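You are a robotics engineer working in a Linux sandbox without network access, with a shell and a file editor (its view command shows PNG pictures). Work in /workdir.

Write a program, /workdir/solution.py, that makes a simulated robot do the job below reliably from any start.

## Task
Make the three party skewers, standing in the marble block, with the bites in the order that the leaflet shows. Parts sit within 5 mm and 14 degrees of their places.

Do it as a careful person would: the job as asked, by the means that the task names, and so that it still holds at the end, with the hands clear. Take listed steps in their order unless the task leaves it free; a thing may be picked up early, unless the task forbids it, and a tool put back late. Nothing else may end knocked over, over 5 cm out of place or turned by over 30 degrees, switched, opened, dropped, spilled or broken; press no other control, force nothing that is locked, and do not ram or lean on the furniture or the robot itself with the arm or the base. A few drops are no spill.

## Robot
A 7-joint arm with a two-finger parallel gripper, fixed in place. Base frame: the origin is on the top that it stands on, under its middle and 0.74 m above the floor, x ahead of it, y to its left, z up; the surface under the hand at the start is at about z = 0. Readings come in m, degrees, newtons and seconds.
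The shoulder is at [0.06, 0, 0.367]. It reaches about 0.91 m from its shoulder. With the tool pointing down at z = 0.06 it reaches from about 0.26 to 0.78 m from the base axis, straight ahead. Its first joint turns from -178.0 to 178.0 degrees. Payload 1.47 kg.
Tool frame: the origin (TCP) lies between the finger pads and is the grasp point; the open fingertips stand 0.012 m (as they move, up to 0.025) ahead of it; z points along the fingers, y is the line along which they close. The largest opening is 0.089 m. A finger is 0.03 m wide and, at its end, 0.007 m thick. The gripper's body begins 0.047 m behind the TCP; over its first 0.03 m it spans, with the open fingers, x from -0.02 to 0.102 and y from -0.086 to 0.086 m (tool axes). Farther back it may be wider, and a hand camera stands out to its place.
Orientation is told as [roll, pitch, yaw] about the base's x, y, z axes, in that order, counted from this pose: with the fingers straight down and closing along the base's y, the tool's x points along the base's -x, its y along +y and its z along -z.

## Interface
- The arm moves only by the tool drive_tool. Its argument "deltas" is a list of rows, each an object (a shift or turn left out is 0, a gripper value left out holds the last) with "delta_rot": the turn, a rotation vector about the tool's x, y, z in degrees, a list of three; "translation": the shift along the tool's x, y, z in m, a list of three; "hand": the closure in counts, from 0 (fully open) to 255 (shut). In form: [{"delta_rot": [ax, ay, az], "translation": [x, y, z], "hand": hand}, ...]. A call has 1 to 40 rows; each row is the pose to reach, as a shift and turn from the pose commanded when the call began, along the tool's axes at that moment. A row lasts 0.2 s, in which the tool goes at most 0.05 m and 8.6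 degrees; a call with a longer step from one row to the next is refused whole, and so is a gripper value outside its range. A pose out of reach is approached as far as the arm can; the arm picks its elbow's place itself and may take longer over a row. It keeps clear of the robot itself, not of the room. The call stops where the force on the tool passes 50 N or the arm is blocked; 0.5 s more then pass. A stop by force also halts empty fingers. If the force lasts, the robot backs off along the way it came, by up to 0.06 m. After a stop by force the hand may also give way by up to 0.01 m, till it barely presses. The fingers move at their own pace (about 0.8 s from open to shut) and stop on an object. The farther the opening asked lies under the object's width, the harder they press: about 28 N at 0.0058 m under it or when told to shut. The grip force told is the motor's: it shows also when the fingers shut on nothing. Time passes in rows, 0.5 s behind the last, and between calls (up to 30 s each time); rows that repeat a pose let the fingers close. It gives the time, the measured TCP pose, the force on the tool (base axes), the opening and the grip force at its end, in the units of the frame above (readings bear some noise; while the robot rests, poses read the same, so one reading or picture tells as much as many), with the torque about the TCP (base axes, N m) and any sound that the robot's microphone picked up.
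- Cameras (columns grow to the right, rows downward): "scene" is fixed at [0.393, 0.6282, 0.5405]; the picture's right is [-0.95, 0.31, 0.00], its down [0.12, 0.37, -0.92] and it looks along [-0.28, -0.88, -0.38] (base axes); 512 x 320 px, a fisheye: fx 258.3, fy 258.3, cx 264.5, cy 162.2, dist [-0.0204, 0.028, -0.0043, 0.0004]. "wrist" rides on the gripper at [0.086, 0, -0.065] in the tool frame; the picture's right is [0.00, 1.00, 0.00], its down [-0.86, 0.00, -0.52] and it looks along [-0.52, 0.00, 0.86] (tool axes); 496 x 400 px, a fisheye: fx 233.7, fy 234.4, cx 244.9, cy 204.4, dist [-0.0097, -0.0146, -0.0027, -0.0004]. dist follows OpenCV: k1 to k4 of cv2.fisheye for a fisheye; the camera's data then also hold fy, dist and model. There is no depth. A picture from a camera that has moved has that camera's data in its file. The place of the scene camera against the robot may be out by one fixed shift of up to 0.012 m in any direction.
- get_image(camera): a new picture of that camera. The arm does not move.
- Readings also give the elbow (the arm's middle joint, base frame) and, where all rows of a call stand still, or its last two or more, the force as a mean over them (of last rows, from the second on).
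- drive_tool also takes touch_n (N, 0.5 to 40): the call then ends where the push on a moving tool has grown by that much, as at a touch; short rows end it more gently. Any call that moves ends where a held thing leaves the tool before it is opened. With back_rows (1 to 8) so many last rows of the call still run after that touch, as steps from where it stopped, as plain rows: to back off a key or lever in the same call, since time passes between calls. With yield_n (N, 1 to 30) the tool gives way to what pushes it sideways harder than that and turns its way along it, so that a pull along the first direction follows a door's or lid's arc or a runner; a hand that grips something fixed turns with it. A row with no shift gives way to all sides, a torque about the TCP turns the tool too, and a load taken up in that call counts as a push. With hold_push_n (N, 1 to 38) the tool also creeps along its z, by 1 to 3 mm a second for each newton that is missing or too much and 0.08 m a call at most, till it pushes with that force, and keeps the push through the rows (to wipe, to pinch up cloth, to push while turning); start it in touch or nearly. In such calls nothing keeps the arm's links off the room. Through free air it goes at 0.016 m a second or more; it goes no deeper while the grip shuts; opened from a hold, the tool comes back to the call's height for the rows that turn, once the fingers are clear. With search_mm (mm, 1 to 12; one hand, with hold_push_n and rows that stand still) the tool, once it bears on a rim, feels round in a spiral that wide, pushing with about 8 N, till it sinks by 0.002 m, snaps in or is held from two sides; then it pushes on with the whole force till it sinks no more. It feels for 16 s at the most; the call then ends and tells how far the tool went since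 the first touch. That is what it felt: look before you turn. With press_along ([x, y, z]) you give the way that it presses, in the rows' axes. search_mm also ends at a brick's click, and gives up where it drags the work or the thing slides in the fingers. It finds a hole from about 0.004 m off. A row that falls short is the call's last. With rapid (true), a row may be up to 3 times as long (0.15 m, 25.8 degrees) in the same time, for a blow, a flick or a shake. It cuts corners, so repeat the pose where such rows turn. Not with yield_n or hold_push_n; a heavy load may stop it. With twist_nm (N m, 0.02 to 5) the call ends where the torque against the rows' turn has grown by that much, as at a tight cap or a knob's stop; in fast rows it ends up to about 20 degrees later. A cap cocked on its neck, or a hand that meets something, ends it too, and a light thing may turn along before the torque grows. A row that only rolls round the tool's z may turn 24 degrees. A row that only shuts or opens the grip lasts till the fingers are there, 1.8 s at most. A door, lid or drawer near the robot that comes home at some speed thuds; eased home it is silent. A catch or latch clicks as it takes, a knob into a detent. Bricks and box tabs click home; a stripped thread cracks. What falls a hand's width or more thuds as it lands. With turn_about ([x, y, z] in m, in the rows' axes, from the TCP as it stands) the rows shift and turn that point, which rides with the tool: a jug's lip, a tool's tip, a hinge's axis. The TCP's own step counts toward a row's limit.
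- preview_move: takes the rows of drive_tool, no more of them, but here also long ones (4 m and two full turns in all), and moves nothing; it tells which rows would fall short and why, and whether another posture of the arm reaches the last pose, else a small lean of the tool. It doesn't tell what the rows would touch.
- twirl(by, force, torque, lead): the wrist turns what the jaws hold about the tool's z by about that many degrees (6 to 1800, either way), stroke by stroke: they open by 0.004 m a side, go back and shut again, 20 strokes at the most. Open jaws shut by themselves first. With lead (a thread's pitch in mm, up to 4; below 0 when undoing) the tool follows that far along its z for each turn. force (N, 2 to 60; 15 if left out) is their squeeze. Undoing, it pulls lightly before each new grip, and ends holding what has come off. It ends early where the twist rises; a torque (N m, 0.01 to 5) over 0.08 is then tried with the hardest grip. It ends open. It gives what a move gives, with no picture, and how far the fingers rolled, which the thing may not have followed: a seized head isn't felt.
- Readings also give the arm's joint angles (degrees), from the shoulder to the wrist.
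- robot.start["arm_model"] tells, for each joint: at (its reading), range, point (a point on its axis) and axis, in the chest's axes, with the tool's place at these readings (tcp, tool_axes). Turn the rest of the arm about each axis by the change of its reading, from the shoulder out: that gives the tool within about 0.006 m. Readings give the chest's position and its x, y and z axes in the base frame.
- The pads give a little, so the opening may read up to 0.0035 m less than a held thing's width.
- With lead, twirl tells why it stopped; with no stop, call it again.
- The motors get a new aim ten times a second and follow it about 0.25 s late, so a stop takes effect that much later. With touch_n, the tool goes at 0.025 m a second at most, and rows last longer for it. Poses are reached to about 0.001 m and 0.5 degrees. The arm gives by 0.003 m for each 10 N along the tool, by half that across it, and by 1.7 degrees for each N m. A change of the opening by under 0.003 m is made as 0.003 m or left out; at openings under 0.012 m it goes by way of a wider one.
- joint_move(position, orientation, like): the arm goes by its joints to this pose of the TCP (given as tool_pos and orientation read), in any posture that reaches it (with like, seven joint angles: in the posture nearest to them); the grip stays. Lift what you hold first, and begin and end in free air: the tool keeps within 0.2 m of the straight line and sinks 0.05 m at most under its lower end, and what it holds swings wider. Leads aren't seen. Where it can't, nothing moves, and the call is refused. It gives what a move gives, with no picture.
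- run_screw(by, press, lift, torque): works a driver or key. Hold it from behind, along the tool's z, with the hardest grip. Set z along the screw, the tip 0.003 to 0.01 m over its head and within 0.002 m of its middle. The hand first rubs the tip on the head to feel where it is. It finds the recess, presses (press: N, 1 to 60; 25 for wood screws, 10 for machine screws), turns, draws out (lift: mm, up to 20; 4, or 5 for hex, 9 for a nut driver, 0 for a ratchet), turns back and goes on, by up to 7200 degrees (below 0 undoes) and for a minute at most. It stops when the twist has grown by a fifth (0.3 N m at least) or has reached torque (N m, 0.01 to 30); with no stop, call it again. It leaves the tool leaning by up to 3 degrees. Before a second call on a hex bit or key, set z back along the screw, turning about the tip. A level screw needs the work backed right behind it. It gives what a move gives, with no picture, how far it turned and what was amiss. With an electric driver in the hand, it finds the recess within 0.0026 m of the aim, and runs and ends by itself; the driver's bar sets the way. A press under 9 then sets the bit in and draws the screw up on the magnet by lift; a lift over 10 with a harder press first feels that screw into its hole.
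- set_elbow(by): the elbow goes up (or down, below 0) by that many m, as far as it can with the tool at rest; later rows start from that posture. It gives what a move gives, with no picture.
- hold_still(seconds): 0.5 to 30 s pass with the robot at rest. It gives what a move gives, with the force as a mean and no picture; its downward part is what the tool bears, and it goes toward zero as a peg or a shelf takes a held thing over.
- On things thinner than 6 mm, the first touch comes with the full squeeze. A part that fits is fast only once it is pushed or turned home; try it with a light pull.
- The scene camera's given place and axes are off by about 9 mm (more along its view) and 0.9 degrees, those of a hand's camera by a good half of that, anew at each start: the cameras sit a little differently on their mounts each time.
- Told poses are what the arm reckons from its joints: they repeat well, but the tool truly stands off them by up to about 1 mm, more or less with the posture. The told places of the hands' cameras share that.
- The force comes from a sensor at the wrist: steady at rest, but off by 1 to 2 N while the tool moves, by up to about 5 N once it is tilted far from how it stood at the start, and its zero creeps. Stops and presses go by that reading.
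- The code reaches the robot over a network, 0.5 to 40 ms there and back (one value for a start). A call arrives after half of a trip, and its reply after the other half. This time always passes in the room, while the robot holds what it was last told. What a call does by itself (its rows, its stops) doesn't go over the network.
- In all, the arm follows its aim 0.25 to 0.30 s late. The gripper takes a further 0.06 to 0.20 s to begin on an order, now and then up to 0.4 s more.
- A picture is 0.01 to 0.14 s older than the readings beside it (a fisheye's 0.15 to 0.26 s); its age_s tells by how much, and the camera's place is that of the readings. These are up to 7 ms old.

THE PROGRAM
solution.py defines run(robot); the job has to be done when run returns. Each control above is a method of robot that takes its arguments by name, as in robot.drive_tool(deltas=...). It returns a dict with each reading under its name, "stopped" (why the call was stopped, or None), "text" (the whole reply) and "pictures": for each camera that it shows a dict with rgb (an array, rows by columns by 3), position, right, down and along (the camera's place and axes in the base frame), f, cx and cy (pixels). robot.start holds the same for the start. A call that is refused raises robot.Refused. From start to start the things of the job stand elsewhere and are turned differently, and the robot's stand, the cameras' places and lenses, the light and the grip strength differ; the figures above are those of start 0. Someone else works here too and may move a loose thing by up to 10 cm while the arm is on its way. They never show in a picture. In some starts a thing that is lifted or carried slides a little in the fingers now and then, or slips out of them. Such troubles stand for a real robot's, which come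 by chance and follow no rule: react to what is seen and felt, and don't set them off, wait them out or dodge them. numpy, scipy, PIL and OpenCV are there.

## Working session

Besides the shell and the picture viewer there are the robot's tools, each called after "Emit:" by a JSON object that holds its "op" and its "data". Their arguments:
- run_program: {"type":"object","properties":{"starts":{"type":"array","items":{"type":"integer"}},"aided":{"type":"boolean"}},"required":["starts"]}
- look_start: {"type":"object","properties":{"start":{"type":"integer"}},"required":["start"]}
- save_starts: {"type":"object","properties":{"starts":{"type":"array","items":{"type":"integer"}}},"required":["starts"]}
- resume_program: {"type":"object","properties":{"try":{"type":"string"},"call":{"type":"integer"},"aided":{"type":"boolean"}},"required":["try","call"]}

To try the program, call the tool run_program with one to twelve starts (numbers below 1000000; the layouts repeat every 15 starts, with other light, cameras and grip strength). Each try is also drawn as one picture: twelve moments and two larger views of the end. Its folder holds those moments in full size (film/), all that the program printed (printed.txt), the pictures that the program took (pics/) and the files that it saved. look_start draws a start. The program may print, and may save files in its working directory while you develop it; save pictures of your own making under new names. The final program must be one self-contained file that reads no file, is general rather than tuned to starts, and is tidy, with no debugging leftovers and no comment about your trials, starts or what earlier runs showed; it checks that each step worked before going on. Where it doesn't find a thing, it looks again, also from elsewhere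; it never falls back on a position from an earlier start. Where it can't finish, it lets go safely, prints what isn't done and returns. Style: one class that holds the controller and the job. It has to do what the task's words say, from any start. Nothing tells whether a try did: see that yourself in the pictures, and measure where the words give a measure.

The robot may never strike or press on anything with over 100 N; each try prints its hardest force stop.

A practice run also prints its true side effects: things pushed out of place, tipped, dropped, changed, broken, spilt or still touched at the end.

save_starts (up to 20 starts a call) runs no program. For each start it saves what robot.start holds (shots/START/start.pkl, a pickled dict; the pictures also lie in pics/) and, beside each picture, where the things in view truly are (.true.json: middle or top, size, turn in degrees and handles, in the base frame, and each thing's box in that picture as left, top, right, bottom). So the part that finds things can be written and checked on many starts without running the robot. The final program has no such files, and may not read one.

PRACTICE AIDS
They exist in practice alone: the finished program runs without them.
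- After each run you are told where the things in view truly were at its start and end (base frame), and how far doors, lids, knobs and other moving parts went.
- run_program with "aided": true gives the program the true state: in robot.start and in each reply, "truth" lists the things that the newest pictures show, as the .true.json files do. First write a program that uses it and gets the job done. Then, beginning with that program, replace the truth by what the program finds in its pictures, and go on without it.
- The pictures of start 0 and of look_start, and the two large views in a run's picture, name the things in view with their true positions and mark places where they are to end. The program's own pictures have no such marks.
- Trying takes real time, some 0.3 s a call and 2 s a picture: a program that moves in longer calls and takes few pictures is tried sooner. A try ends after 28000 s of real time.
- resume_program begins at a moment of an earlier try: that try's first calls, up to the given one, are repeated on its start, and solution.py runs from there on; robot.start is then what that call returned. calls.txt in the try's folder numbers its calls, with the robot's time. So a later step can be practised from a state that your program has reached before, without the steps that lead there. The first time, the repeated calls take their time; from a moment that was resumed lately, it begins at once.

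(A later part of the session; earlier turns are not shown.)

View /workdir/v/w0.png

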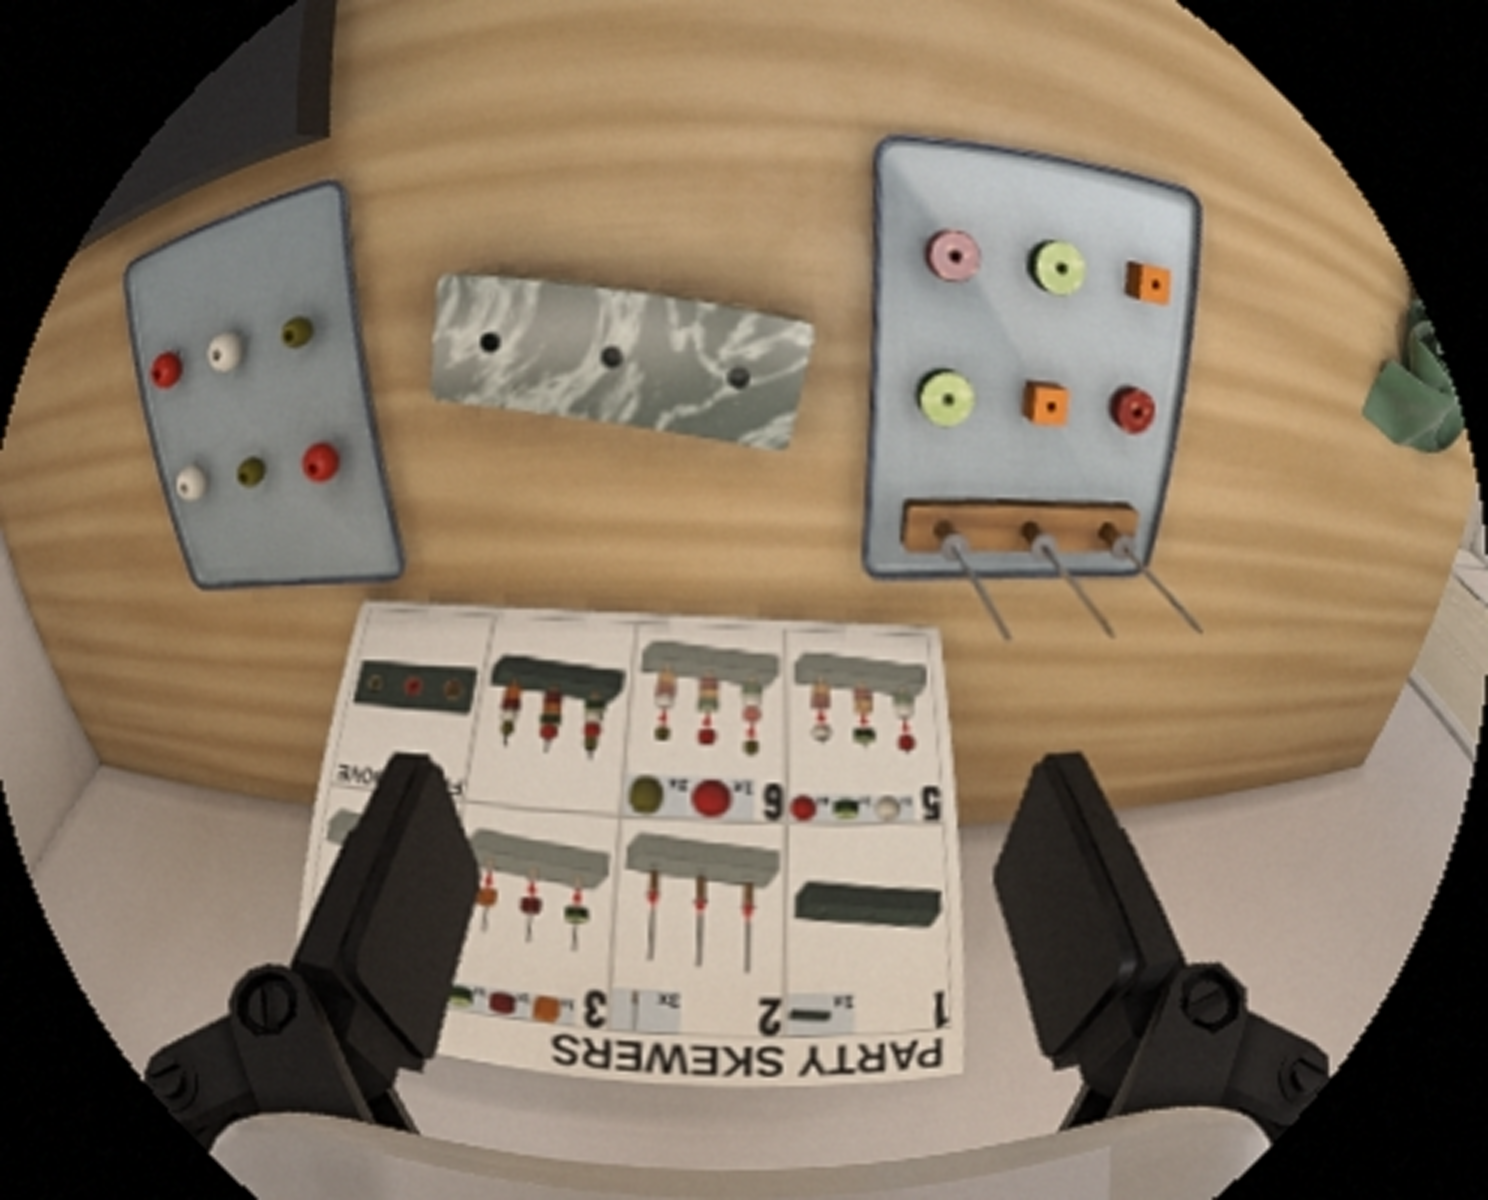

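View /workdir/v/wall.png

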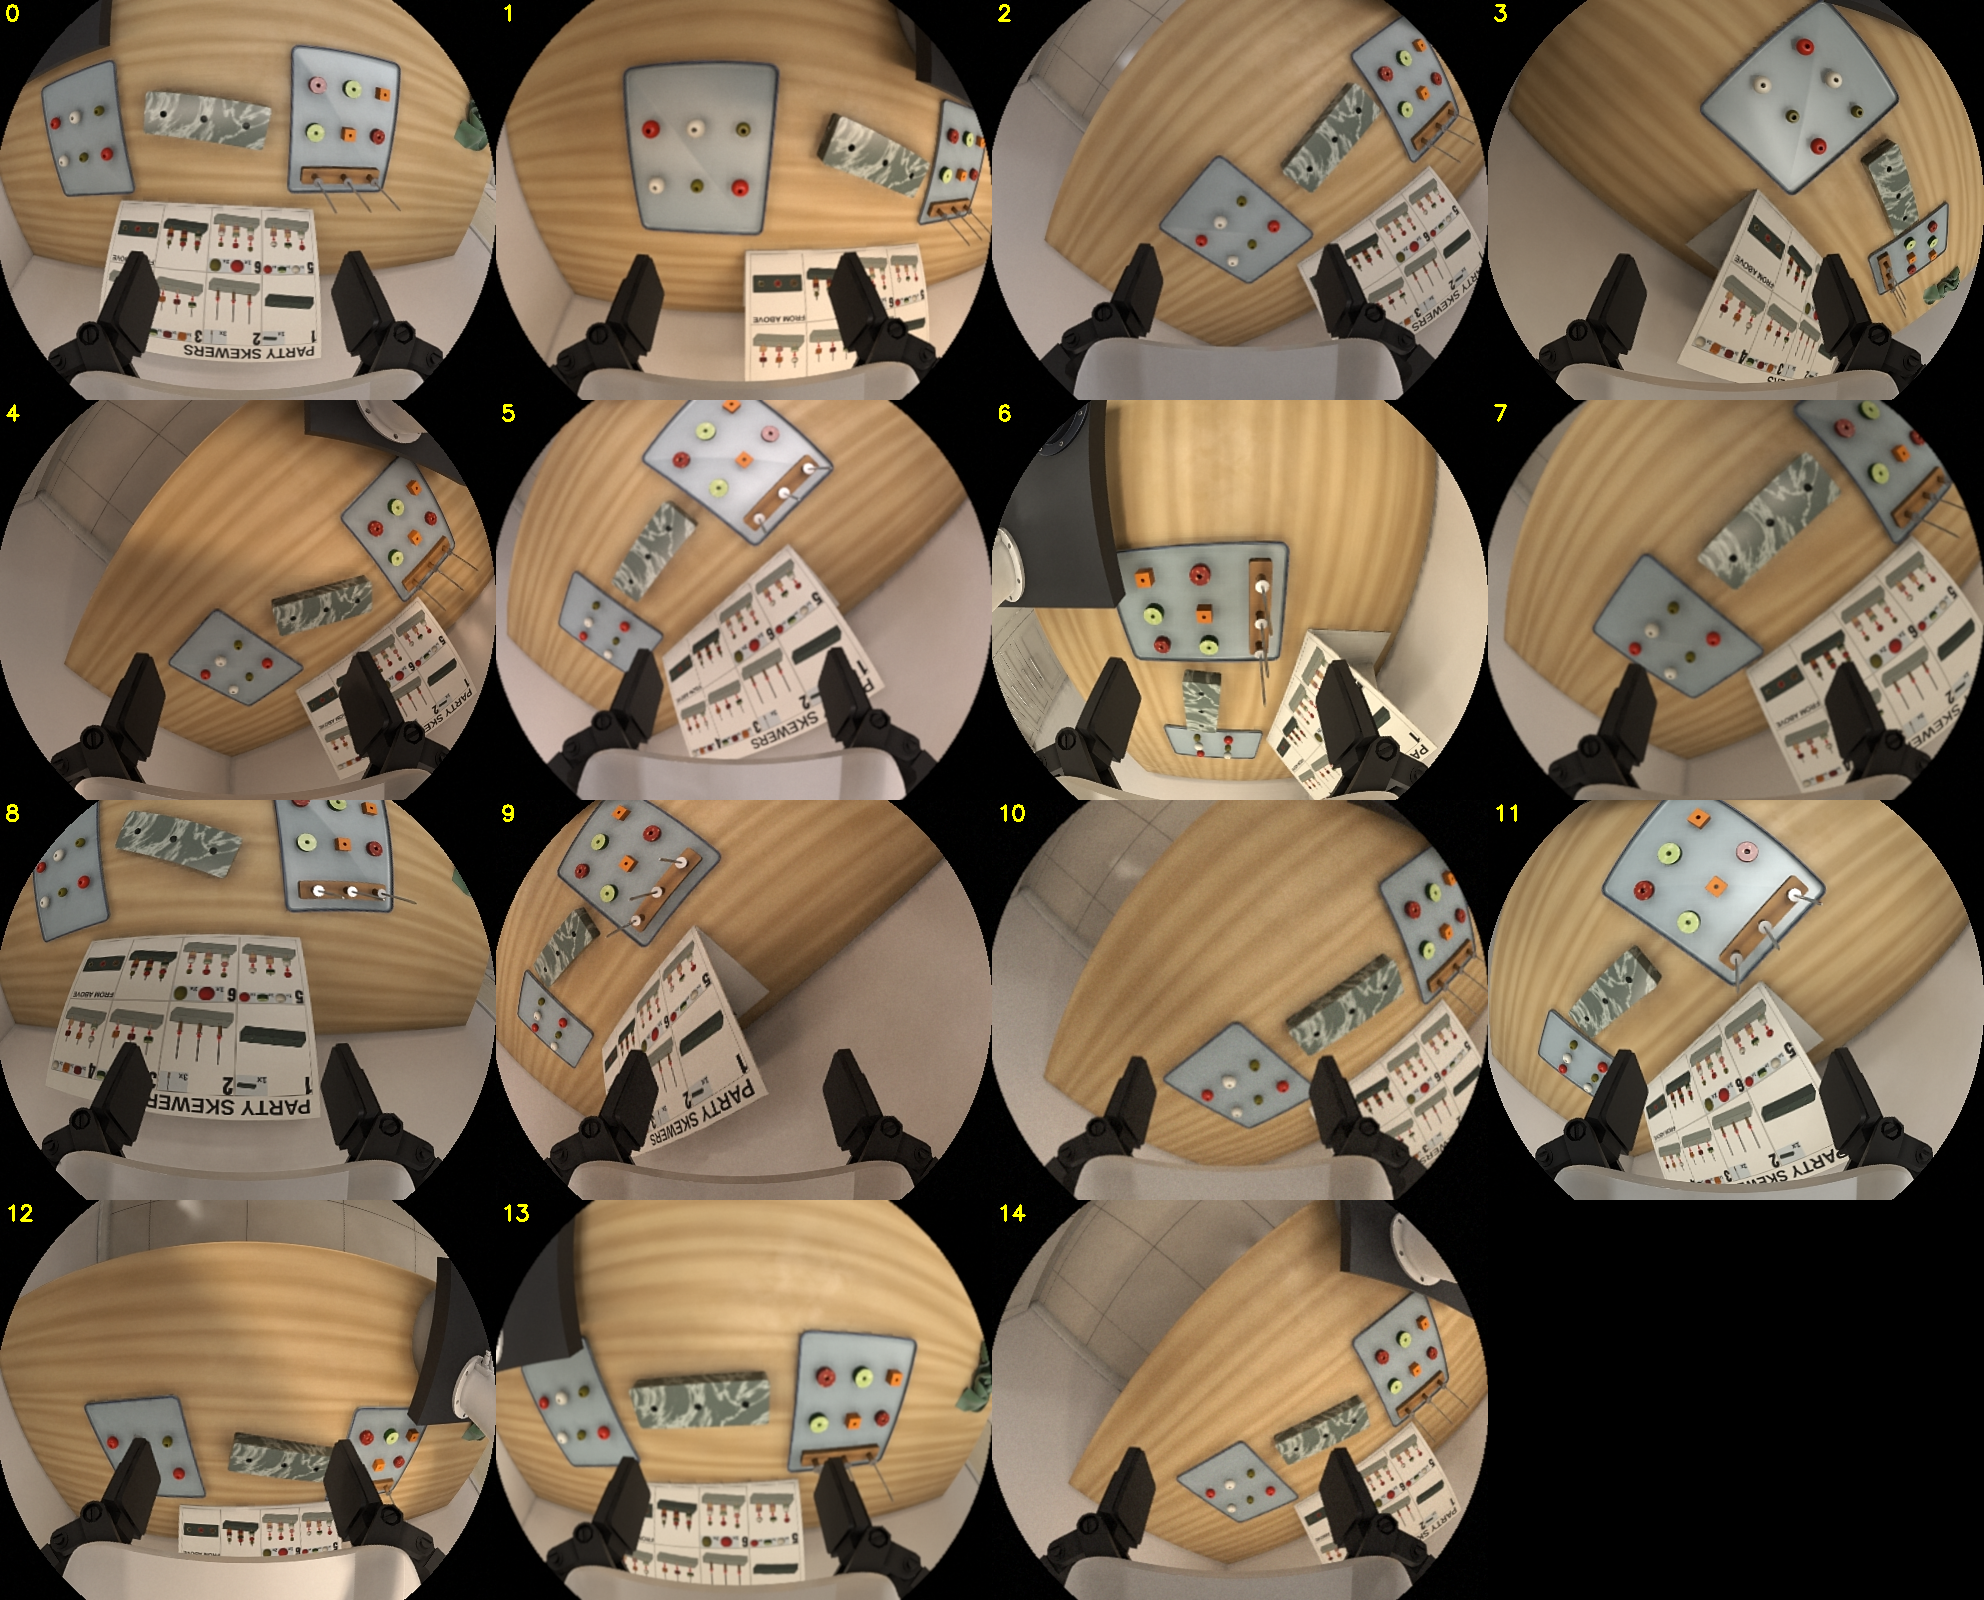

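View /workdir/v/sall.png

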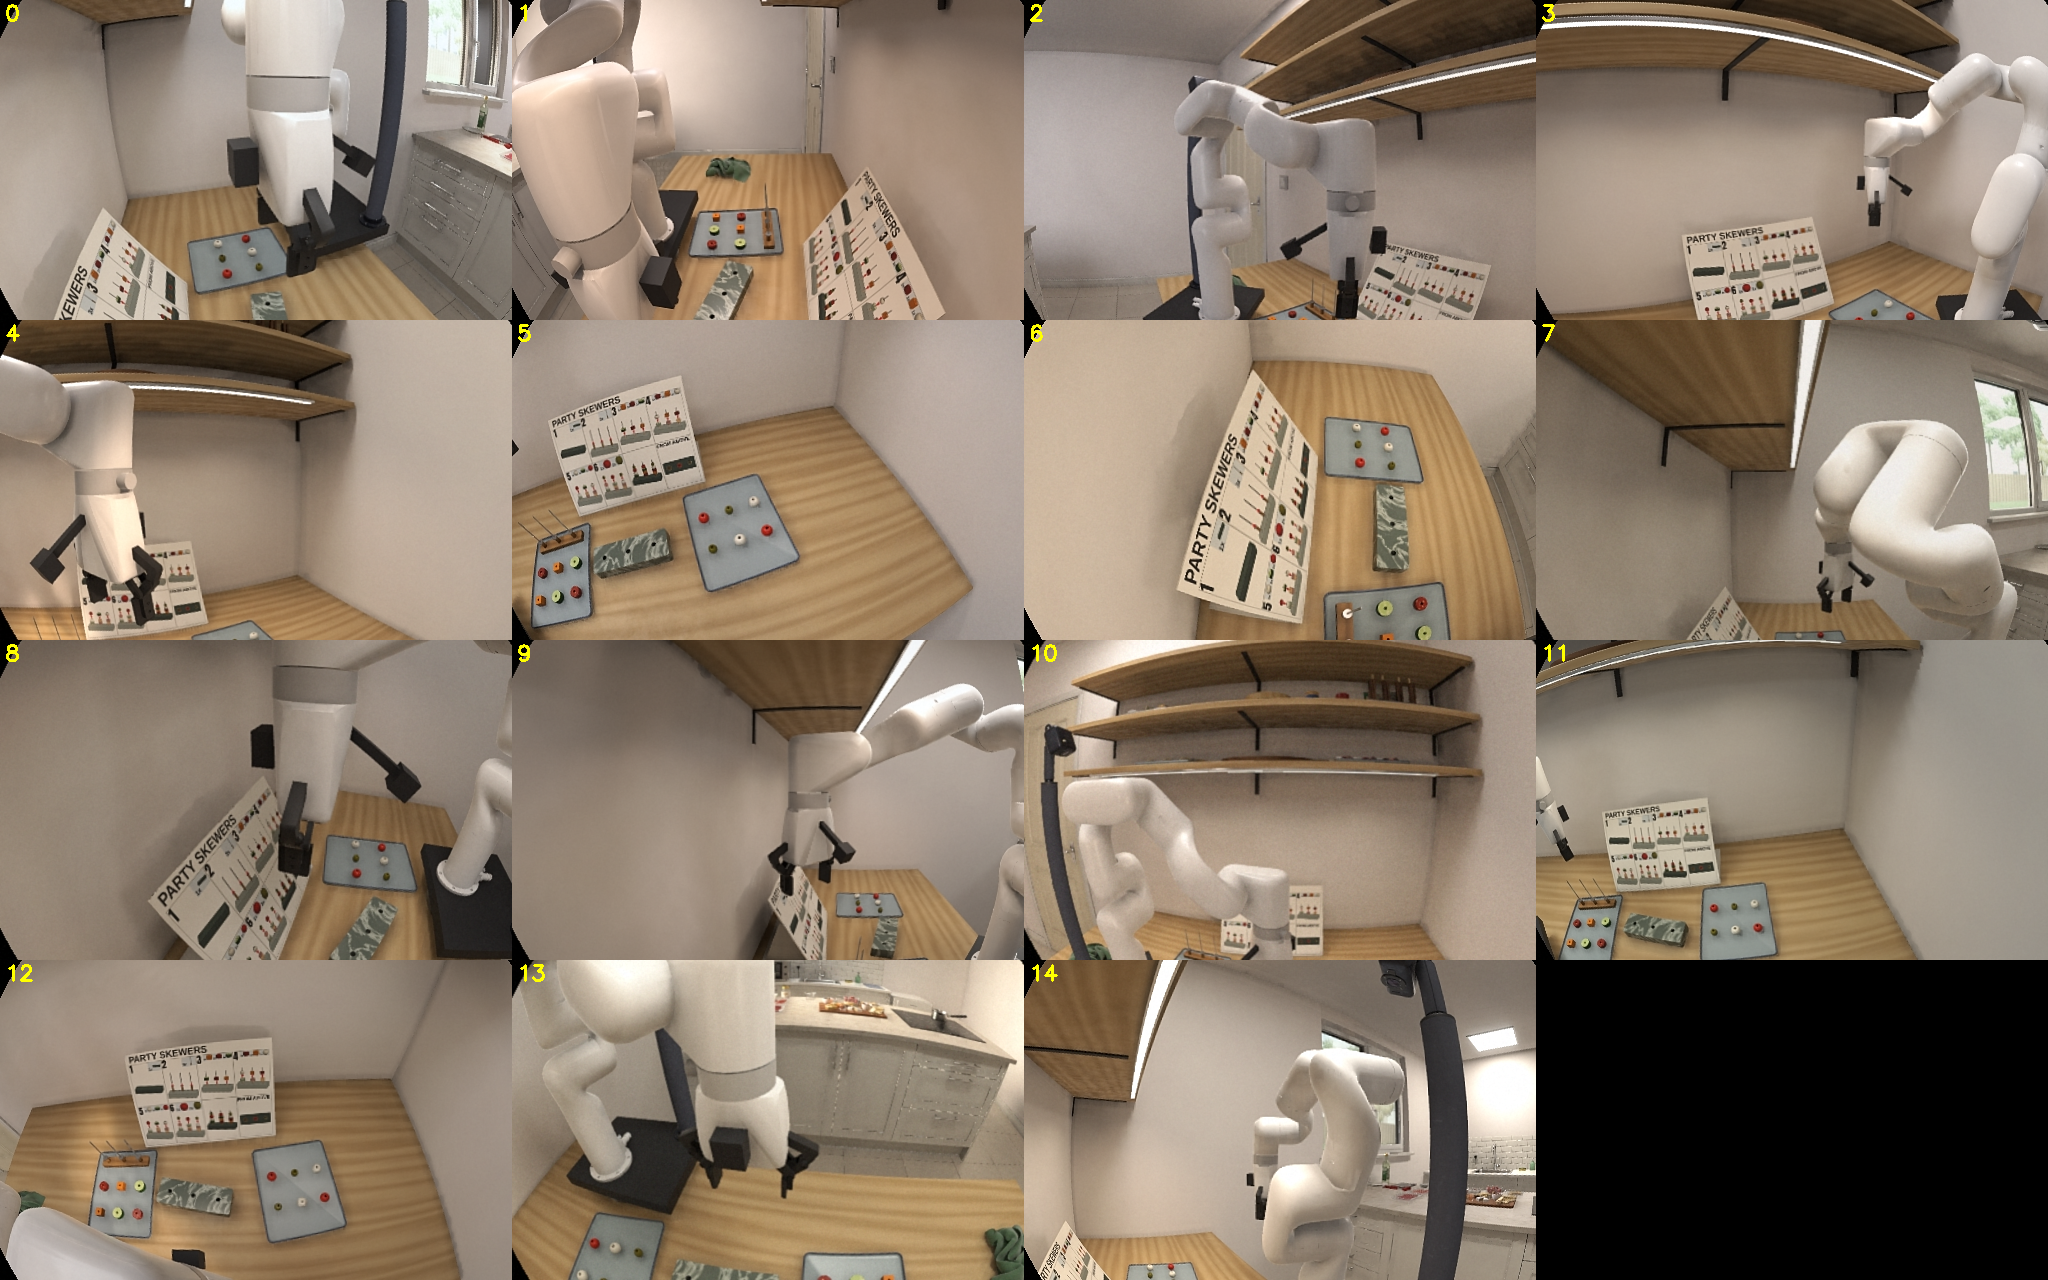

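Emit:
{"op": "look_start", "data": {"start": 5}}

```text
clock: 0.0
tool_pos: [0.4259, 0.1044, 0.3565]
orientation: [0.0, 0.1, -0.1]
ft_force: [0.0, 0.0, 0.0]
wrist_torque: [0.0, 0.0, 0.0]
grip_width: 0.0888
gripper_force: 0.1
joint angles: [73.4, -29.4, -48.7, 129.5, -22.7, 72.4, -144.0]
elbow: [0.0651, -0.12, 0.639]
chest position: [0.0001, -0.0, 0.367]
chest axes: [[1.0, 0.0, 0.0], [0.0, 1.0, 0.0], [0.0, 0.0, 1.0]]
pictures: runs/002_start5/pics/000_scene.png, runs/002_start5/pics/000_wrist.png
```

Emit:
{"op": "look_start", "data": {"start": 12}}

```text
clock: 0.0
tool_pos: [0.0352, -0.4133, 0.2769]
orientation: [0.0, 0.0, 0.0]
ft_force: [0.0, 0.0, 0.0]
wrist_torque: [0.0, 0.0, 0.0]
grip_width: 0.0888
gripper_force: 0.1
joint angles: [-97.1, -7.1, 3.6, 133.4, 0.6, 53.6, 86.2]
elbow: [0.061, -0.016, 0.6639]
chest position: [-0.0001, 0.0001, 0.3669]
chest axes: [[1.0, 0.0, 0.0], [0.0, 1.0, 0.0], [0.0, 0.0, 1.0]]
pictures: runs/003_start12/pics/000_scene.png, runs/003_start12/pics/000_wrist.png
```

```bash
cd /workdir && python3 -c "
import cv2,numpy as np
a=cv2.imread('runs/002_start5/pics/000_scene.png');b=cv2.imread('runs/003_start12/pics/000_scene.png')
cv2.imwrite('v/a.png',cv2.resize(np.vstack([a,b]),None,fx=2.5,fy=2.5,interpolation=cv2.INTER_CUBIC))
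"; ls -R runs
```

```text
runs:
002_start5
003_start12

runs/002_start5:
pics

runs/002_start5/pics:
000_scene.json
000_scene.png
000_wrist.json
000_wrist.png

runs/003_start12:
pics

runs/003_start12/pics:
000_scene.json
000_scene.png
000_wrist.json
000_wrist.png
```

View /workdir/v/a.png

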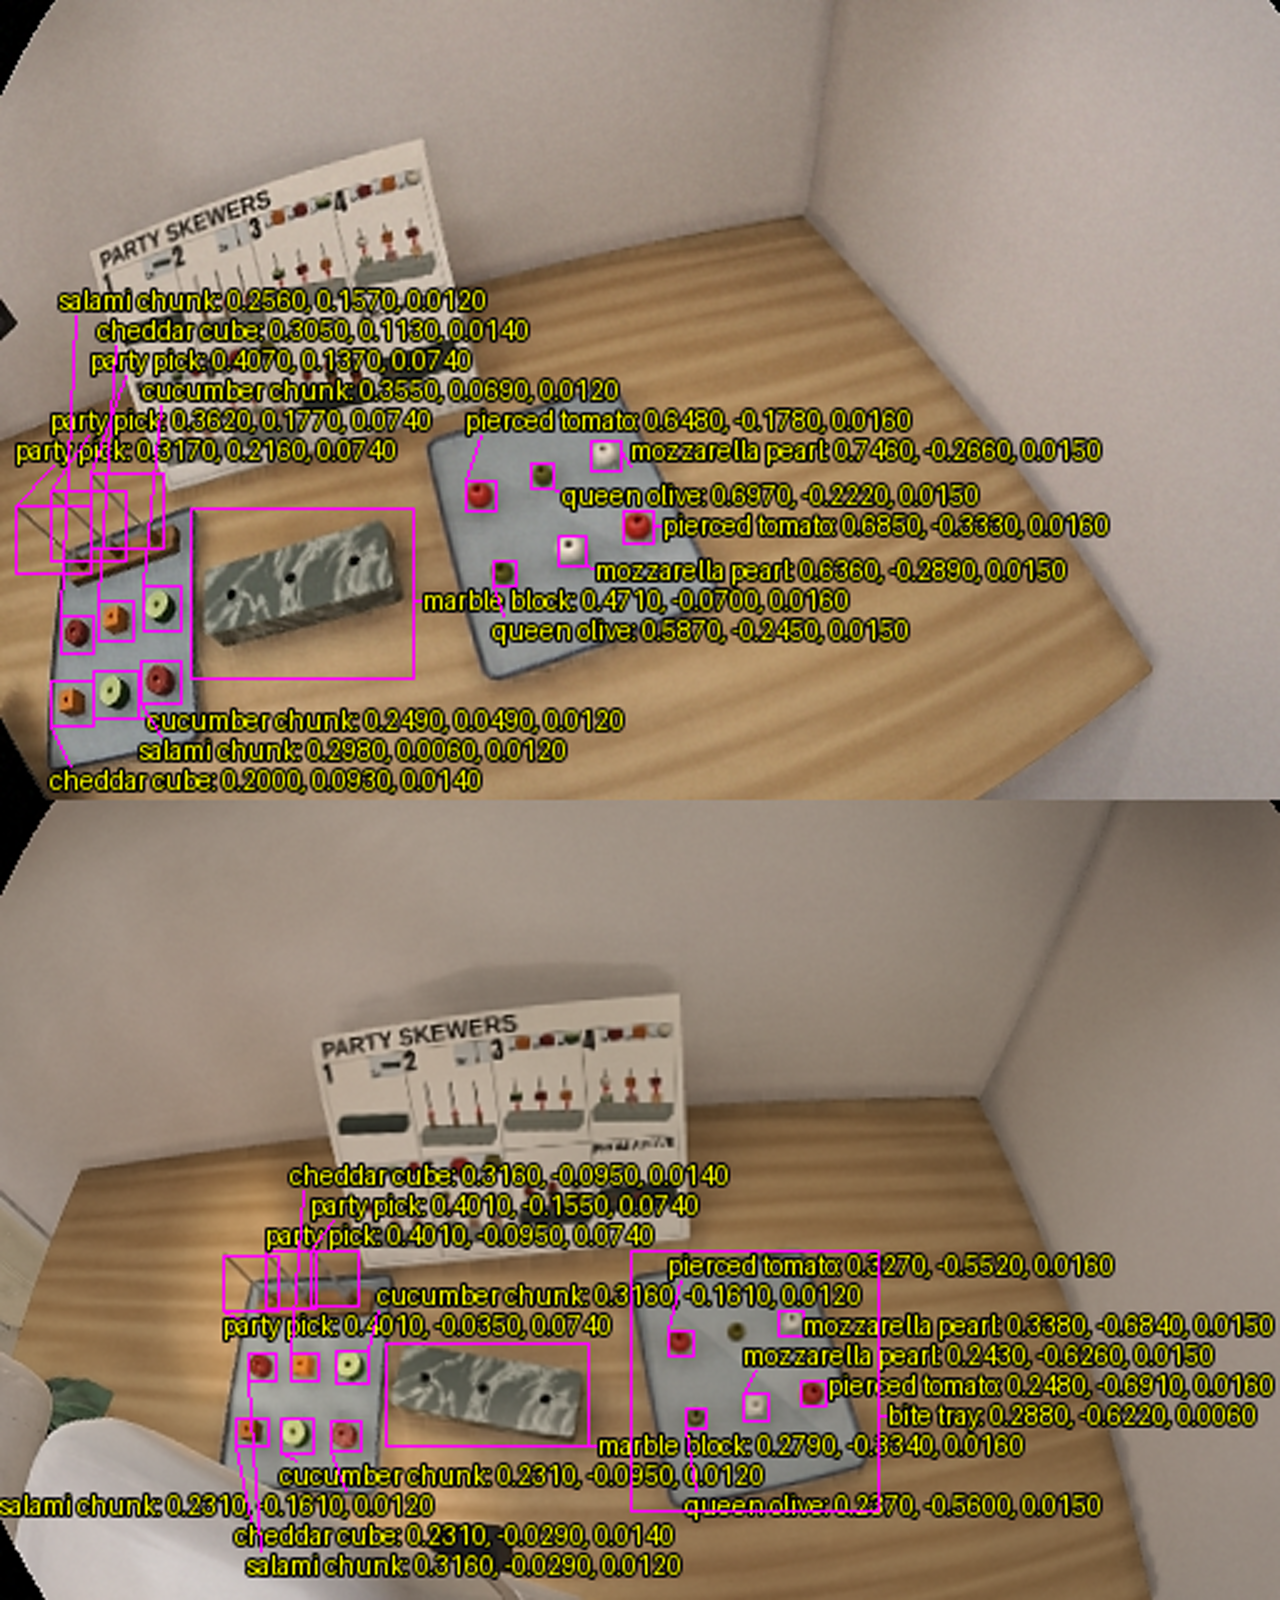

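```bash
mkdir -p /workdir/dev && cd /workdir && cat > dev/base.py <<'EOF'
import pickle, time
import numpy as np, cv2
from scipy.spatial.transform import Rotation as Rot
R0 = np.diag([-1.0, 1.0, -1.0])
def rpy(o): return Rot.from_euler('xyz', o, degrees=True).as_matrix() @ R0
def pose(yaw, tilt=0.0):
    return Rot.from_euler('z', yaw, degrees=True).as_matrix() @ R0 @ Rot.from_euler('y', tilt, degrees=True).as_matrix()
CAM = np.array([0.086, 0, -0.065])
class Arm:
    def __init__(s, robot):
        s.r = robot; s.last = robot.start; s.log = []; s.hand = 0
    @property
    def p(s): return np.array(s.last['tool_pos'])
    @property
    def R(s): return rpy(s.last['orientation'])
    def go(s, p, R=None, step=0.04, hand=None, hold=1, quiet=False, **kw):
        R = s.R if R is None else R
        d = s.R.T @ (np.array(p) - s.p); w = Rot.from_matrix(s.R.T @ R).as_rotvec(degrees=True)
        n = int(max(1, np.ceil(np.linalg.norm(d) / step), np.ceil(np.linalg.norm(w) / 8)))
        n = min(n, 40 - hold)
        rows = [dict(translation=(d * k / n).tolist(), delta_rot=(w * k / n).tolist()) for k in list(range(1, n + 1)) + [n] * hold]
        if hand is not None: rows[0]['hand'] = hand
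        s.last = s.r.drive_tool(deltas=rows, **kw)
        if not quiet: s.show('go', (s.p - p) * 1000)
        return s.last
    def show(s, tag, e=None):
        l = s.last
        print(tag, 't', l['clock'], l['tool_pos'], l['orientation'], 'err', None if e is None else np.round(e, 1), 'F', l['ft_force'], 'T', l['wrist_torque'], 'w', l['grip_width'], l['gripper_force'], 'J', l['joint angles'], l['stopped'], list(l.get('pictures', {})))
    def grip(s, hand, n=1):
        s.last = s.r.drive_tool(deltas=[dict(hand=int(hand))] * n); s.show('grip %d' % hand)
    def pic(s, tag, cam='wrist'):
        r = s.r.get_image(camera=cam)
        s.log.append(dict(tag=tag, cam=cam, pic=r['pictures'][cam], reply={k: v for k, v in r.items() if k != 'pictures'}, last={k: v for k, v in s.last.items() if k != 'pictures'}))
        return r
    def save(s): pickle.dump(s.log, open('log.pkl', 'wb'))
EOF
cat > dev/e1.py <<'EOF'
def run(robot):
    a = Arm(robot)
    print(pose(0, 20) @ np.array([0, 0, 1.0]))
    a.go([0.33, 0.36, 0.28], pose(0, 0)); print(a.last['text']); print(a.last.keys())
    r = a.pic('first'); print(r['text']); print(r.keys())
    for t in (-20,):
        for y in (0.45, 0.36, 0.27):
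            a.go([0.40, y, 0.24], pose(0, t)); a.pic('leaf')
    a.go([0.38, 0.36, 0.16], pose(0, -15)); a.pic('leaf')
    a.pic('s', 'scene')
    a.go([0.30, 0.36, 0.12], pose(0, 0)); a.pic('block')
    a.go([0.28, 0.36, 0.09], pose(0, 30)); a.pic('block'); a.pic('s', 'scene')
    a.go([0.30, 0.36, 0.2], pose(0, 0))
    a.go([0.33, 0.615, 0.2], pose(0, 0)); a.pic('picks')
    a.go([0.33, 0.615, 0.12], pose(0, 0)); a.pic('picks')
    a.go([0.34, 0.615, 0.08], pose(0, -10)); a.pic('picks')
    a.go([0.305, 0.615, 0.06], pose(0, 0)); a.pic('bites')
    a.go([0.305, 0.615, 0.2], pose(0, 0))
    a.go([0.34, 0.083, 0.2], pose(0, 0))
    a.go([0.36, 0.083, 0.07], pose(0, 0)); a.pic('bites'); a.pic('s', 'scene')
    a.go([0.36, 0.083, 0.15], pose(0, 0))
    a.go([0.36, 0.2, 0.25], pose(-15, 0))
    for h in (100, 170, 200, 255):
        a.grip(h); a.pic('grip')
    a.pic('s', 'scene')
    a.save()
EOF
cat dev/base.py dev/e1.py > solution.py
```

```text
(no output)
```

Emit:
{"op": "run_program", "data": {"starts": [0], "aided": true}}

```text
start 0: the program ran to its end; ended at 32 s after 41 calls; force stops 0; side effects: none; picture: runs/004_start0/film.png
truly, at the start (base frame, m): marble block middle [0.284, 0.358, 0.016], turned -101.0 degrees; party pick middle [0.389, 0.677, 0.074], turned -88.0 degrees; cucumber chunk middle [0.221, 0.612, 0.012], turned -88.0 degrees; mozzarella pearl middle [0.25, 0.082, 0.015], turned -89.0 degrees; pierced tomato middle [0.251, 0.016, 0.016], turned -89.0 degrees; queen olive middle [0.249, 0.148, 0.015], turned -89.0 degrees; party pick middle [0.391, 0.617, 0.074], turned -88.0 degrees; salami chunk middle [0.223, 0.546, 0.012], turned -88.0 degrees; cheddar cube middle [0.219, 0.677, 0.014], turned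 -88.0 degrees; cucumber chunk middle [0.308, 0.548, 0.012], turned -88.0 degrees; pierced tomato middle [0.339, 0.149, 0.016], turned -89.0 degrees; party pick middle [0.393, 0.557, 0.074], turned -88.0 degrees; cheddar cube middle [0.306, 0.614, 0.014], turned -88.0 degrees; salami chunk middle [0.304, 0.68, 0.012], turned -88.0 degrees; mozzarella pearl middle [0.341, 0.017, 0.015], turned -89.0 degrees; queen olive middle [0.34, 0.083, 0.015], turned -89.0 degrees
truly, at the end (base frame, m): marble block middle [0.284, 0.358, 0.016], turned -101.0 degrees; party pick middle [0.389, 0.677, 0.074], turned -88.0 degrees; cucumber chunk middle [0.221, 0.612, 0.012], turned -88.0 degrees; mozzarella pearl middle [0.25, 0.082, 0.015], turned -89.0 degrees; pierced tomato middle [0.251, 0.016, 0.016], turned -89.0 degrees; queen olive middle [0.249, 0.148, 0.015], turned -89.0 degrees; party pick middle [0.391, 0.617, 0.074], turned -88.0 degrees; salami chunk middle [0.223, 0.546, 0.012], turned -88.0 degrees; cheddar cube middle [0.219, 0.677, 0.014], turned -88.0 degrees; cucumber chunk middle [0.308, 0.548, 0.012], turned -88.0 degrees; pierced tomato middle [0.339, 0.149, 0.016], turned -89.0 degrees; party pick middle [0.393, 0.557, 0.074], turned -88.0 degrees; cheddar cube middle [0.306, 0.614, 0.014], turned -88.0 degrees; salami chunk middle [0.304, 0.68, 0.012], turned -88.0 degrees; mozzarella pearl middle [0.341, 0.017, 0.015], turned -89.0 degrees; queen olive middle [0.34, 0.083, 0.015], turned -89.0 degrees
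599, 0.1997] [0.1, -0.2, -0.1] err [-0.5 -0.1 -0.3] F [-0.5, 0.2, -0.5] T [-0.04, -0.07, 0.0] w 0.0887 0.0 J [39.5, 4.3, 16.9, 135.1, -2.1, 40.6, -122.0] None []
go t 14.3 [0.3289, 0.6155, 0.1998] [-0.2, 0.0, 0.3] err [-1.1  0.5 -0.2] F [0.2, 0.2, 0.0] T [-0.02, 0.03, 0.01] w 0.0887 0.1 J [57.2, 49.3, 15.1, 66.7, -12.6, 65.7, -107.9] None []
go t 15.6 [0.3301, 0.6149, 0.12] [0.0, 0.0, -0.1] err [ 0.1 -0.1  0. ] F [-0.1, 0.4, -0.1] T [-0.06, -0.02, 0.0] w 0.0887 0.1 J [58.2, 55.1, 12.6, 69.6, -12.3, 56.5, -107.5] None []
go t 16.8 [0.3396, 0.6152, 0.0803] [0.2, -9.8, 0.3] err [-0.4  0.2  0.3] F [0.0, 0.3, 0.3] T [-0.04, 0.02, 0.0] w 0.0887 0.1 J [63.4, 56.7, 6.5, 74.0, -19.9, 47.0, -100.2] None []
go t 17.9 [0.3054, 0.6153, 0.0601] [0.2, 0.0, -0.1] err [0.4 0.3 0.1] F [0.5, -0.4, -0.4] T [0.05, 0.07, 0.01] w 0.0887 0.0 J [59.7, 59.5, 12.6, 72.5, -14.3, 49.3, -104.3] None []
go t 19.6 [0.3052, 0.6158, 0.2007] [-0.1, -0.1, -0.2] err [0.2 0.8 0.7] F [0.2, 0.1, 0.4] T [-0.02, 0.04, 0.01] w 0.0887 0.0 J [58.2, 46.9, 15.7, 70.8, -12.8, 64.0, -105.0] None []
go t 23.1 [0.3396, 0.0825, 0.2] [-0.2, -0.1, -0.2] err [-0.4 -0.5  0. ] F [0.1, 0.3, -0.5] T [-0.06, 0.0, 0.0] w 0.0887 0.1 J [20.8, -23.0, -4.7, 162.5, -3.1, 40.4, -161.0] None []
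go t 24.7 [0.3591, 0.0835, 0.07] [0.2, 0.1, 0.3] err [-0.9  0.5  0. ] F [0.1, 0.2, -0.1] T [-0.04, 0.02, 0.01] w 0.0887 0.1 J [21.0, 11.2, -4.0, 160.4, 6.4, 8.6, -169.5] None []
go t 26.1 [0.361, 0.0824, 0.15] [0.2, -0.1, -0.2] err [ 1.  -0.6  0. ] F [-0.1, 0.5, -0.1] T [-0.09, -0.02, 0.0] w 0.0887 0.0 J [21.9, -8.6, -7.1, 161.0, -2.0, 27.5, -163.2] None []
go t 27.7 [0.3593, 0.2012, 0.2496] [-0.2, -0.1, -14.8] err [-0.7  1.2 -0.4] F [0.3, 0.1, 0.2] T [-0.03, 0.04, 0.01] w 0.0887 0.1 J [28.4, -14.9, 5.6, 146.0, 1.7, 48.9, -132.5] None []
grip 100 t 28.8 [0.3594, 0.2012, 0.2496] [-0.1, -0.1, -14.8] err None F [0.3, 0.2, 0.0] T [-0.02, 0.04, 0.01] w 0.0541 0.1 J [28.4, -14.9, 5.6, 146.0, 1.7, 48.9, -132.5] None []
grip 170 t 30.0 [0.3594, 0.2012, 0.2495] [-0.2, -0.1, -14.8] err None F [0.3, 0.0, -0.1] T [0.0, 0.04, 0.01] w 0.0299 0.1 J [28.4, -14.9, 5.6, 146.0, 1.7, 48.9, -132.5] None []
grip 200 t 31.0 [0.3594, 0.2012, 0.2495] [-0.2, -0.1, -14.8] err None F [0.1, -0.1, -0.1] T [0.01, 0.01, 0.0] w 0.0189 0.0 J [28.4, -14.9, 5.6, 146.0, 1.7, 48.9, -132.5] None []
grip 255 t 32.2 [0.3594, 0.2011, 0.2495] [-0.2, -0.1, -14.8] err None F [0.1, 0.1, 0.1] T [-0.02, 0.01, 0.0] w 0.0 22.2 J [28.4, -14.9, 5.6, 146.0, 1.7, 48.9, -132.5] None []
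```

```bash
cd /workdir; ls runs/004_start0 runs/004_start0/*/; head -c 3500 runs/004_start0/printed.txt; cat runs/004_start0/calls.txt | head -20
```

```text
runs/004_start0:
calls.txt
film
film.png
log.pkl
pics
printed.txt
solution.py

runs/004_start0/film/:
00_0s.png
01_6s.png
02_7s.png
03_7s.png
04_10s.png
05_16s.png
06_23s.png
07_25s.png
08_30s.png
09_30s.png
10_32s.png
11_32s.png

runs/004_start0/pics/:
000_scene.json
000_scene.png
000_wrist.json
000_wrist.png
002_wrist.json
002_wrist.png
004_wrist.json
004_wrist.png
006_wrist.json
006_wrist.png
009_wrist.json
009_wrist.png
011_wrist.json
011_wrist.png
012_scene.json
012_scene.png
014_wrist.json
014_wrist.png
016_wrist.json
016_wrist.png
017_scene.json
017_scene.png
020_wrist.json
020_wrist.png
023_wrist.json
023_wrist.png
025_wrist.json
025_wrist.png
027_wrist.json
027_wrist.png
032_wrist.json
032_wrist.png
033_scene.json
033_scene.png
037_wrist.json
037_wrist.png
040_wrist.json
040_wrist.png
042_wrist.json
042_wrist.png
044_wrist.json
044_wrist.png
045_scene.json
045_scene.png
[-0.34202014  0.         -0.93969262]
go t 1.4 [0.3297, 0.3596, 0.2801] [0.0, 0.0, 0.0] err [-0.3 -0.4  0.1] F [-0.1, 0.2, 0.5] T [-0.04, -0.01, 0.01] w 0.0887 0.0 J [50.7, -0.7, 2.5, 125.9, 0.1, 54.8, -127.0] None []
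clock: 1.4
tool_pos: [0.3297, 0.3596, 0.2801]
orientation: [0.0, 0.0, 0.0]
ft_force: [-0.1, 0.2, 0.5]
wrist_torque: [-0.04, -0.01, 0.01]
grip_width: 0.0887
gripper_force: 0.0
joint angles: [50.7, -0.7, 2.5, 125.9, 0.1, 54.8, -127.0]
elbow: [0.0889, 0.039, 0.6609]
joints allow a turn about the tool's z of: [300.0, -40.0]
chest position: [0.0, 0.0001, 0.3671]
chest axes: [[1.0, 0.0, 0.0], [0.0, 1.0, 0.0], [0.0, 0.0, 1.0]]
dict_keys(['stopped', 'text', 'clock', 'tool_pos', 'orientation', 'ft_force', 'wrist_torque', 'grip_width', 'gripper_force', 'joint angles', 'elbow', "joints allow a turn about the tool's z of", 'chest position', 'chest axes', 'truth', 'pictures'])
taken
dict_keys(['stopped', 'text', 'taken', 'truth', 'pictures'])
go t 3.0 [0.4005, 0.4509, 0.24] [0.1, -19.9, -0.2] err [0.5 0.9 0. ] F [0.3, 0.1, 0.3] T [0.0, 0.08, 0.0] w 0.0887 0.0 J [56.0, 17.2, 1.6, 113.7, -26.6, 41.2, -103.3] None []
go t 4.3 [0.4005, 0.3592, 0.2396] [0.1, -20.0, 0.2] err [ 0.5 -0.8 -0.4] F [0.0, -0.2, 0.3] T [0.04, 0.03, 0.01] w 0.0887 0.2 J [50.7, 4.5, -0.1, 131.3, -27.9, 34.2, -107.7] None []
go t 5.8 [0.3996, 0.2698, 0.2404] [0.0, -20.1, 0.1] err [-0.4 -0.2  0.4] F [0.1, 0.3, 0.2] T [-0.03, 0.05, -0.01] w 0.0887 0.1 J [45.7, -7.3, -3.9, 145.3, -28.5, 29.7, -114.8] None []
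go t 7.4 [0.3805, 0.3603, 0.1595] [-0.1, -14.9, -0.1] err [ 0.5  0.3 -0.5] F [0.2, -0.4, 0.3] T [0.06, 0.06, 0.02] w 0.0887 0.1 J [53.4, 14.0, -2.8, 133.2, -26.0, 25.6, -106.3] None []
go t 8.8 [0.3001, 0.3598, 0.1207] [0.1, -0.1, -0.1] err [ 0.1 -0.2  0.7] F [0.3, -0.2, -0.1] T [0.02, 0.04, 0.0] w 0.0887 0.1 J [47.2, 15.7, 8.7, 137.0, -5.2, 27.5, -119.7] None []
go t 10.4 [0.2799, 0.3599, 0.0897] [-0.3, 30.1, -0.2] err [-0.1 -0.1 -0.3] F [-0.4, -0.5, 0.1] T [0.05, -0.08, -0.03] w 0.0887 0.0 J [30.9, 31.6, 18.3, 120.2, 16.0, 51.4, -143.9] None []
go t 12.2 [0.2995, 0.3599, 0.1997] [0.1, -0.2, -0.1] err [-0.5 -0.1 -0.3] F [-0.5, 0.2, -0.5] T [-0.04, -0.07, 0.0] w 0.0887 0.0 J [39.5, 4.3, 16.9, 135.1, -2.1, 40.6, -122.0] None []
go t 14.3 [0.3289, 0.6155, 0.1998] [-0.2, 0.0, 0.3] err [-1.1  0.5 -0.2] F [0.2, 0.2, 0.0] T [-0.02, 0.03, 0.01] w 0.0887 0.1 J [57.2, 49.3, 15.1, 66.7, -12.6, 65.7, -107.9] None []
go t 15.6 [0.3301, 0.6149, 0.12] [0.0, 0.0, -0.1] err [ 0.1 -0.1  0. ] F [-0.1, 0.4, -0.1] T [-0.06, -0.02, 0.0] w 0.0887 0.1 J [58.2, 55.1, 12.6, 69.6, -12.3, 56.5, -107.5] None []
go t 16.8 [0.3396, 0.6152, 0.0803] [0.2, -9.8, 0.3] err [-0.4  0.2  0.3] F [0.0, 0.3, 0.3] T [-0.04, 0.02, 0.0] w 0.0887 0.1 J [63.4, 56.7, 6.5, 74.0, -19.9, 47.0, -100.2] None []
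go t 17.9 [0.3054, 0.6153, 0.0601] [0.2, 0.0, -0.1] err [0.4 0.3 0.1] F [0.5, -0.4, -0.4] T [0.05, 0.07, 0.01] w 0.0887 0.0 J [59.7, 59.5, 12.6, 72.5, -14.3, 49.3, -104.3] None []
go t 19.6 [0.3052, 0.6158, 0.2007] [-0.1, -0.1, -0.2] err [0.2 0.8 0.7] F [0.2, 0.1, 0.4] T [-0.02, 0.04, 0.01] w 0.0887 0.0 J [58.2, 46.9, 15.7, 70.8, -12.8, 64.0, -105.0] None []
go t 23.1 [0.3396, 0.0825, 0.2] [-0.2, -0.1, -0.2] err [-0.4 -0.5  0. ] F [0.1, 0.3, -0.5] T [-0.06, 0.0, 0.0] w 0.0887 0.1 J [20.8, -23.0, -4.7, 162.5, -3.1, 40.4, -161.0] None []
go t 24.7 [0.3591, 0.0835, 0.07] [0.2, 0.1, 0.3] err [-0.9  0.5  0. ] F [0.1, 0.2, -0.1] T [-0.04, 0.02, 0.01] w 0.0887 0.1 J [21.0, 11.2, -4.0, 160.4, 6.4, 8.6, -169.5] None []
1 1.4 s drive_tool
2 1.4 s get_image
3 3.0 s drive_tool
4 3.0 s get_image
5 4.3 s drive_tool
6 4.4 s get_image
7 5.8 s drive_tool
8 5.8 s get_image
9 7.4 s drive_tool
10 7.4 s get_image
11 7.4 s get_image
12 8.8 s drive_tool
13 8.8 s get_image
14 10.4 s drive_tool
15 10.4 s get_image
16 10.5 s get_image
17 12.2 s drive_tool
18 14.3 s drive_tool
19 14.4 s get_image
20 15.6 s drive_tool
```

```bash
cd /workdir && cat > dev/mont.py <<'EOF'
import sys,pickle,cv2,numpy as np
def mont(ims,cols,scale=1.0):
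    H=max(i.shape[0] for i in ims);W=max(i.shape[1] for i in ims)
    out=np.zeros((H*((len(ims)+cols-1)//cols),W*cols,3),np.uint8)
    for k,i in enumerate(ims):
        out[(k//cols)*H:(k//cols)*H+i.shape[0],(k%cols)*W:(k%cols)*W+i.shape[1]]=i
    return cv2.resize(out,None,fx=scale,fy=scale,interpolation=cv2.INTER_CUBIC)
if __name__=='__main__':
    log=pickle.load(open(sys.argv[1]+'/log.pkl','rb'))
    idx=eval(sys.argv[2]); cols=int(sys.argv[3]); sc=float(sys.argv[4])
    ims=[]
    for k in idx:
        im=log[k]['pic']['rgb'][:,:,::-1].copy()
        if len(sys.argv)>5:
            x0,y0,x1,y1=eval(sys.argv[5]); im=im[y0:y1,x0:x1].copy()
        im=cv2.resize(im,None,fx=sc,fy=sc,interpolation=cv2.INTER_CUBIC)
        cv2.putText(im,f"{k} {log[k]['tag']}",(3,14),0,0.45,(0,255,255),1); ims.append(im)
    cv2.imwrite('/workdir/v/m.png',mont(ims,cols))
EOF
python3 -c "
import pickle,cv2
log=pickle.load(open('runs/004_start0/log.pkl','rb'))
print([(k,l['tag']) for k,l in enumerate(log)])
cv2.imwrite('v/a.png',cv2.resize(log[2]['pic']['rgb'][::-1,::-1,::-1],None,fx=3,fy=3,interpolation=cv2.INTER_CUBIC))
print(log[2]['reply']['text'], {k:v for k,v in log[2]['pic'].items() if k!='rgb'})
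"; python3 dev/mont.py runs/004_start0 "[4,6,7,10,11,12,13,16,17]" 3 1.3
```

```text
[(0, 'first'), (1, 'leaf'), (2, 'leaf'), (3, 'leaf'), (4, 'leaf'), (5, 's'), (6, 'block'), (7, 'block'), (8, 's'), (9, 'picks'), (10, 'picks'), (11, 'picks'), (12, 'bites'), (13, 'bites'), (14, 's'), (15, 'grip'), (16, 'grip'), (17, 'grip'), (18, 'grip'), (19, 's')]
taken {'position': array([0.2977, 0.3587, 0.2701]), 'right': array([-0.0059,  1.    ,  0.0033]), 'down': array([0.627 , 0.0011, 0.779 ]), 'along': array([ 0.779 ,  0.0067, -0.627 ]), 'f': 233.7, 'cx': 244.9, 'cy': 204.4, 'fy': 234.4, 'dist': array([-0.0097, -0.0146, -0.0027, -0.0004]), 'model': 'fisheye', 'age_s': 0.191}
```

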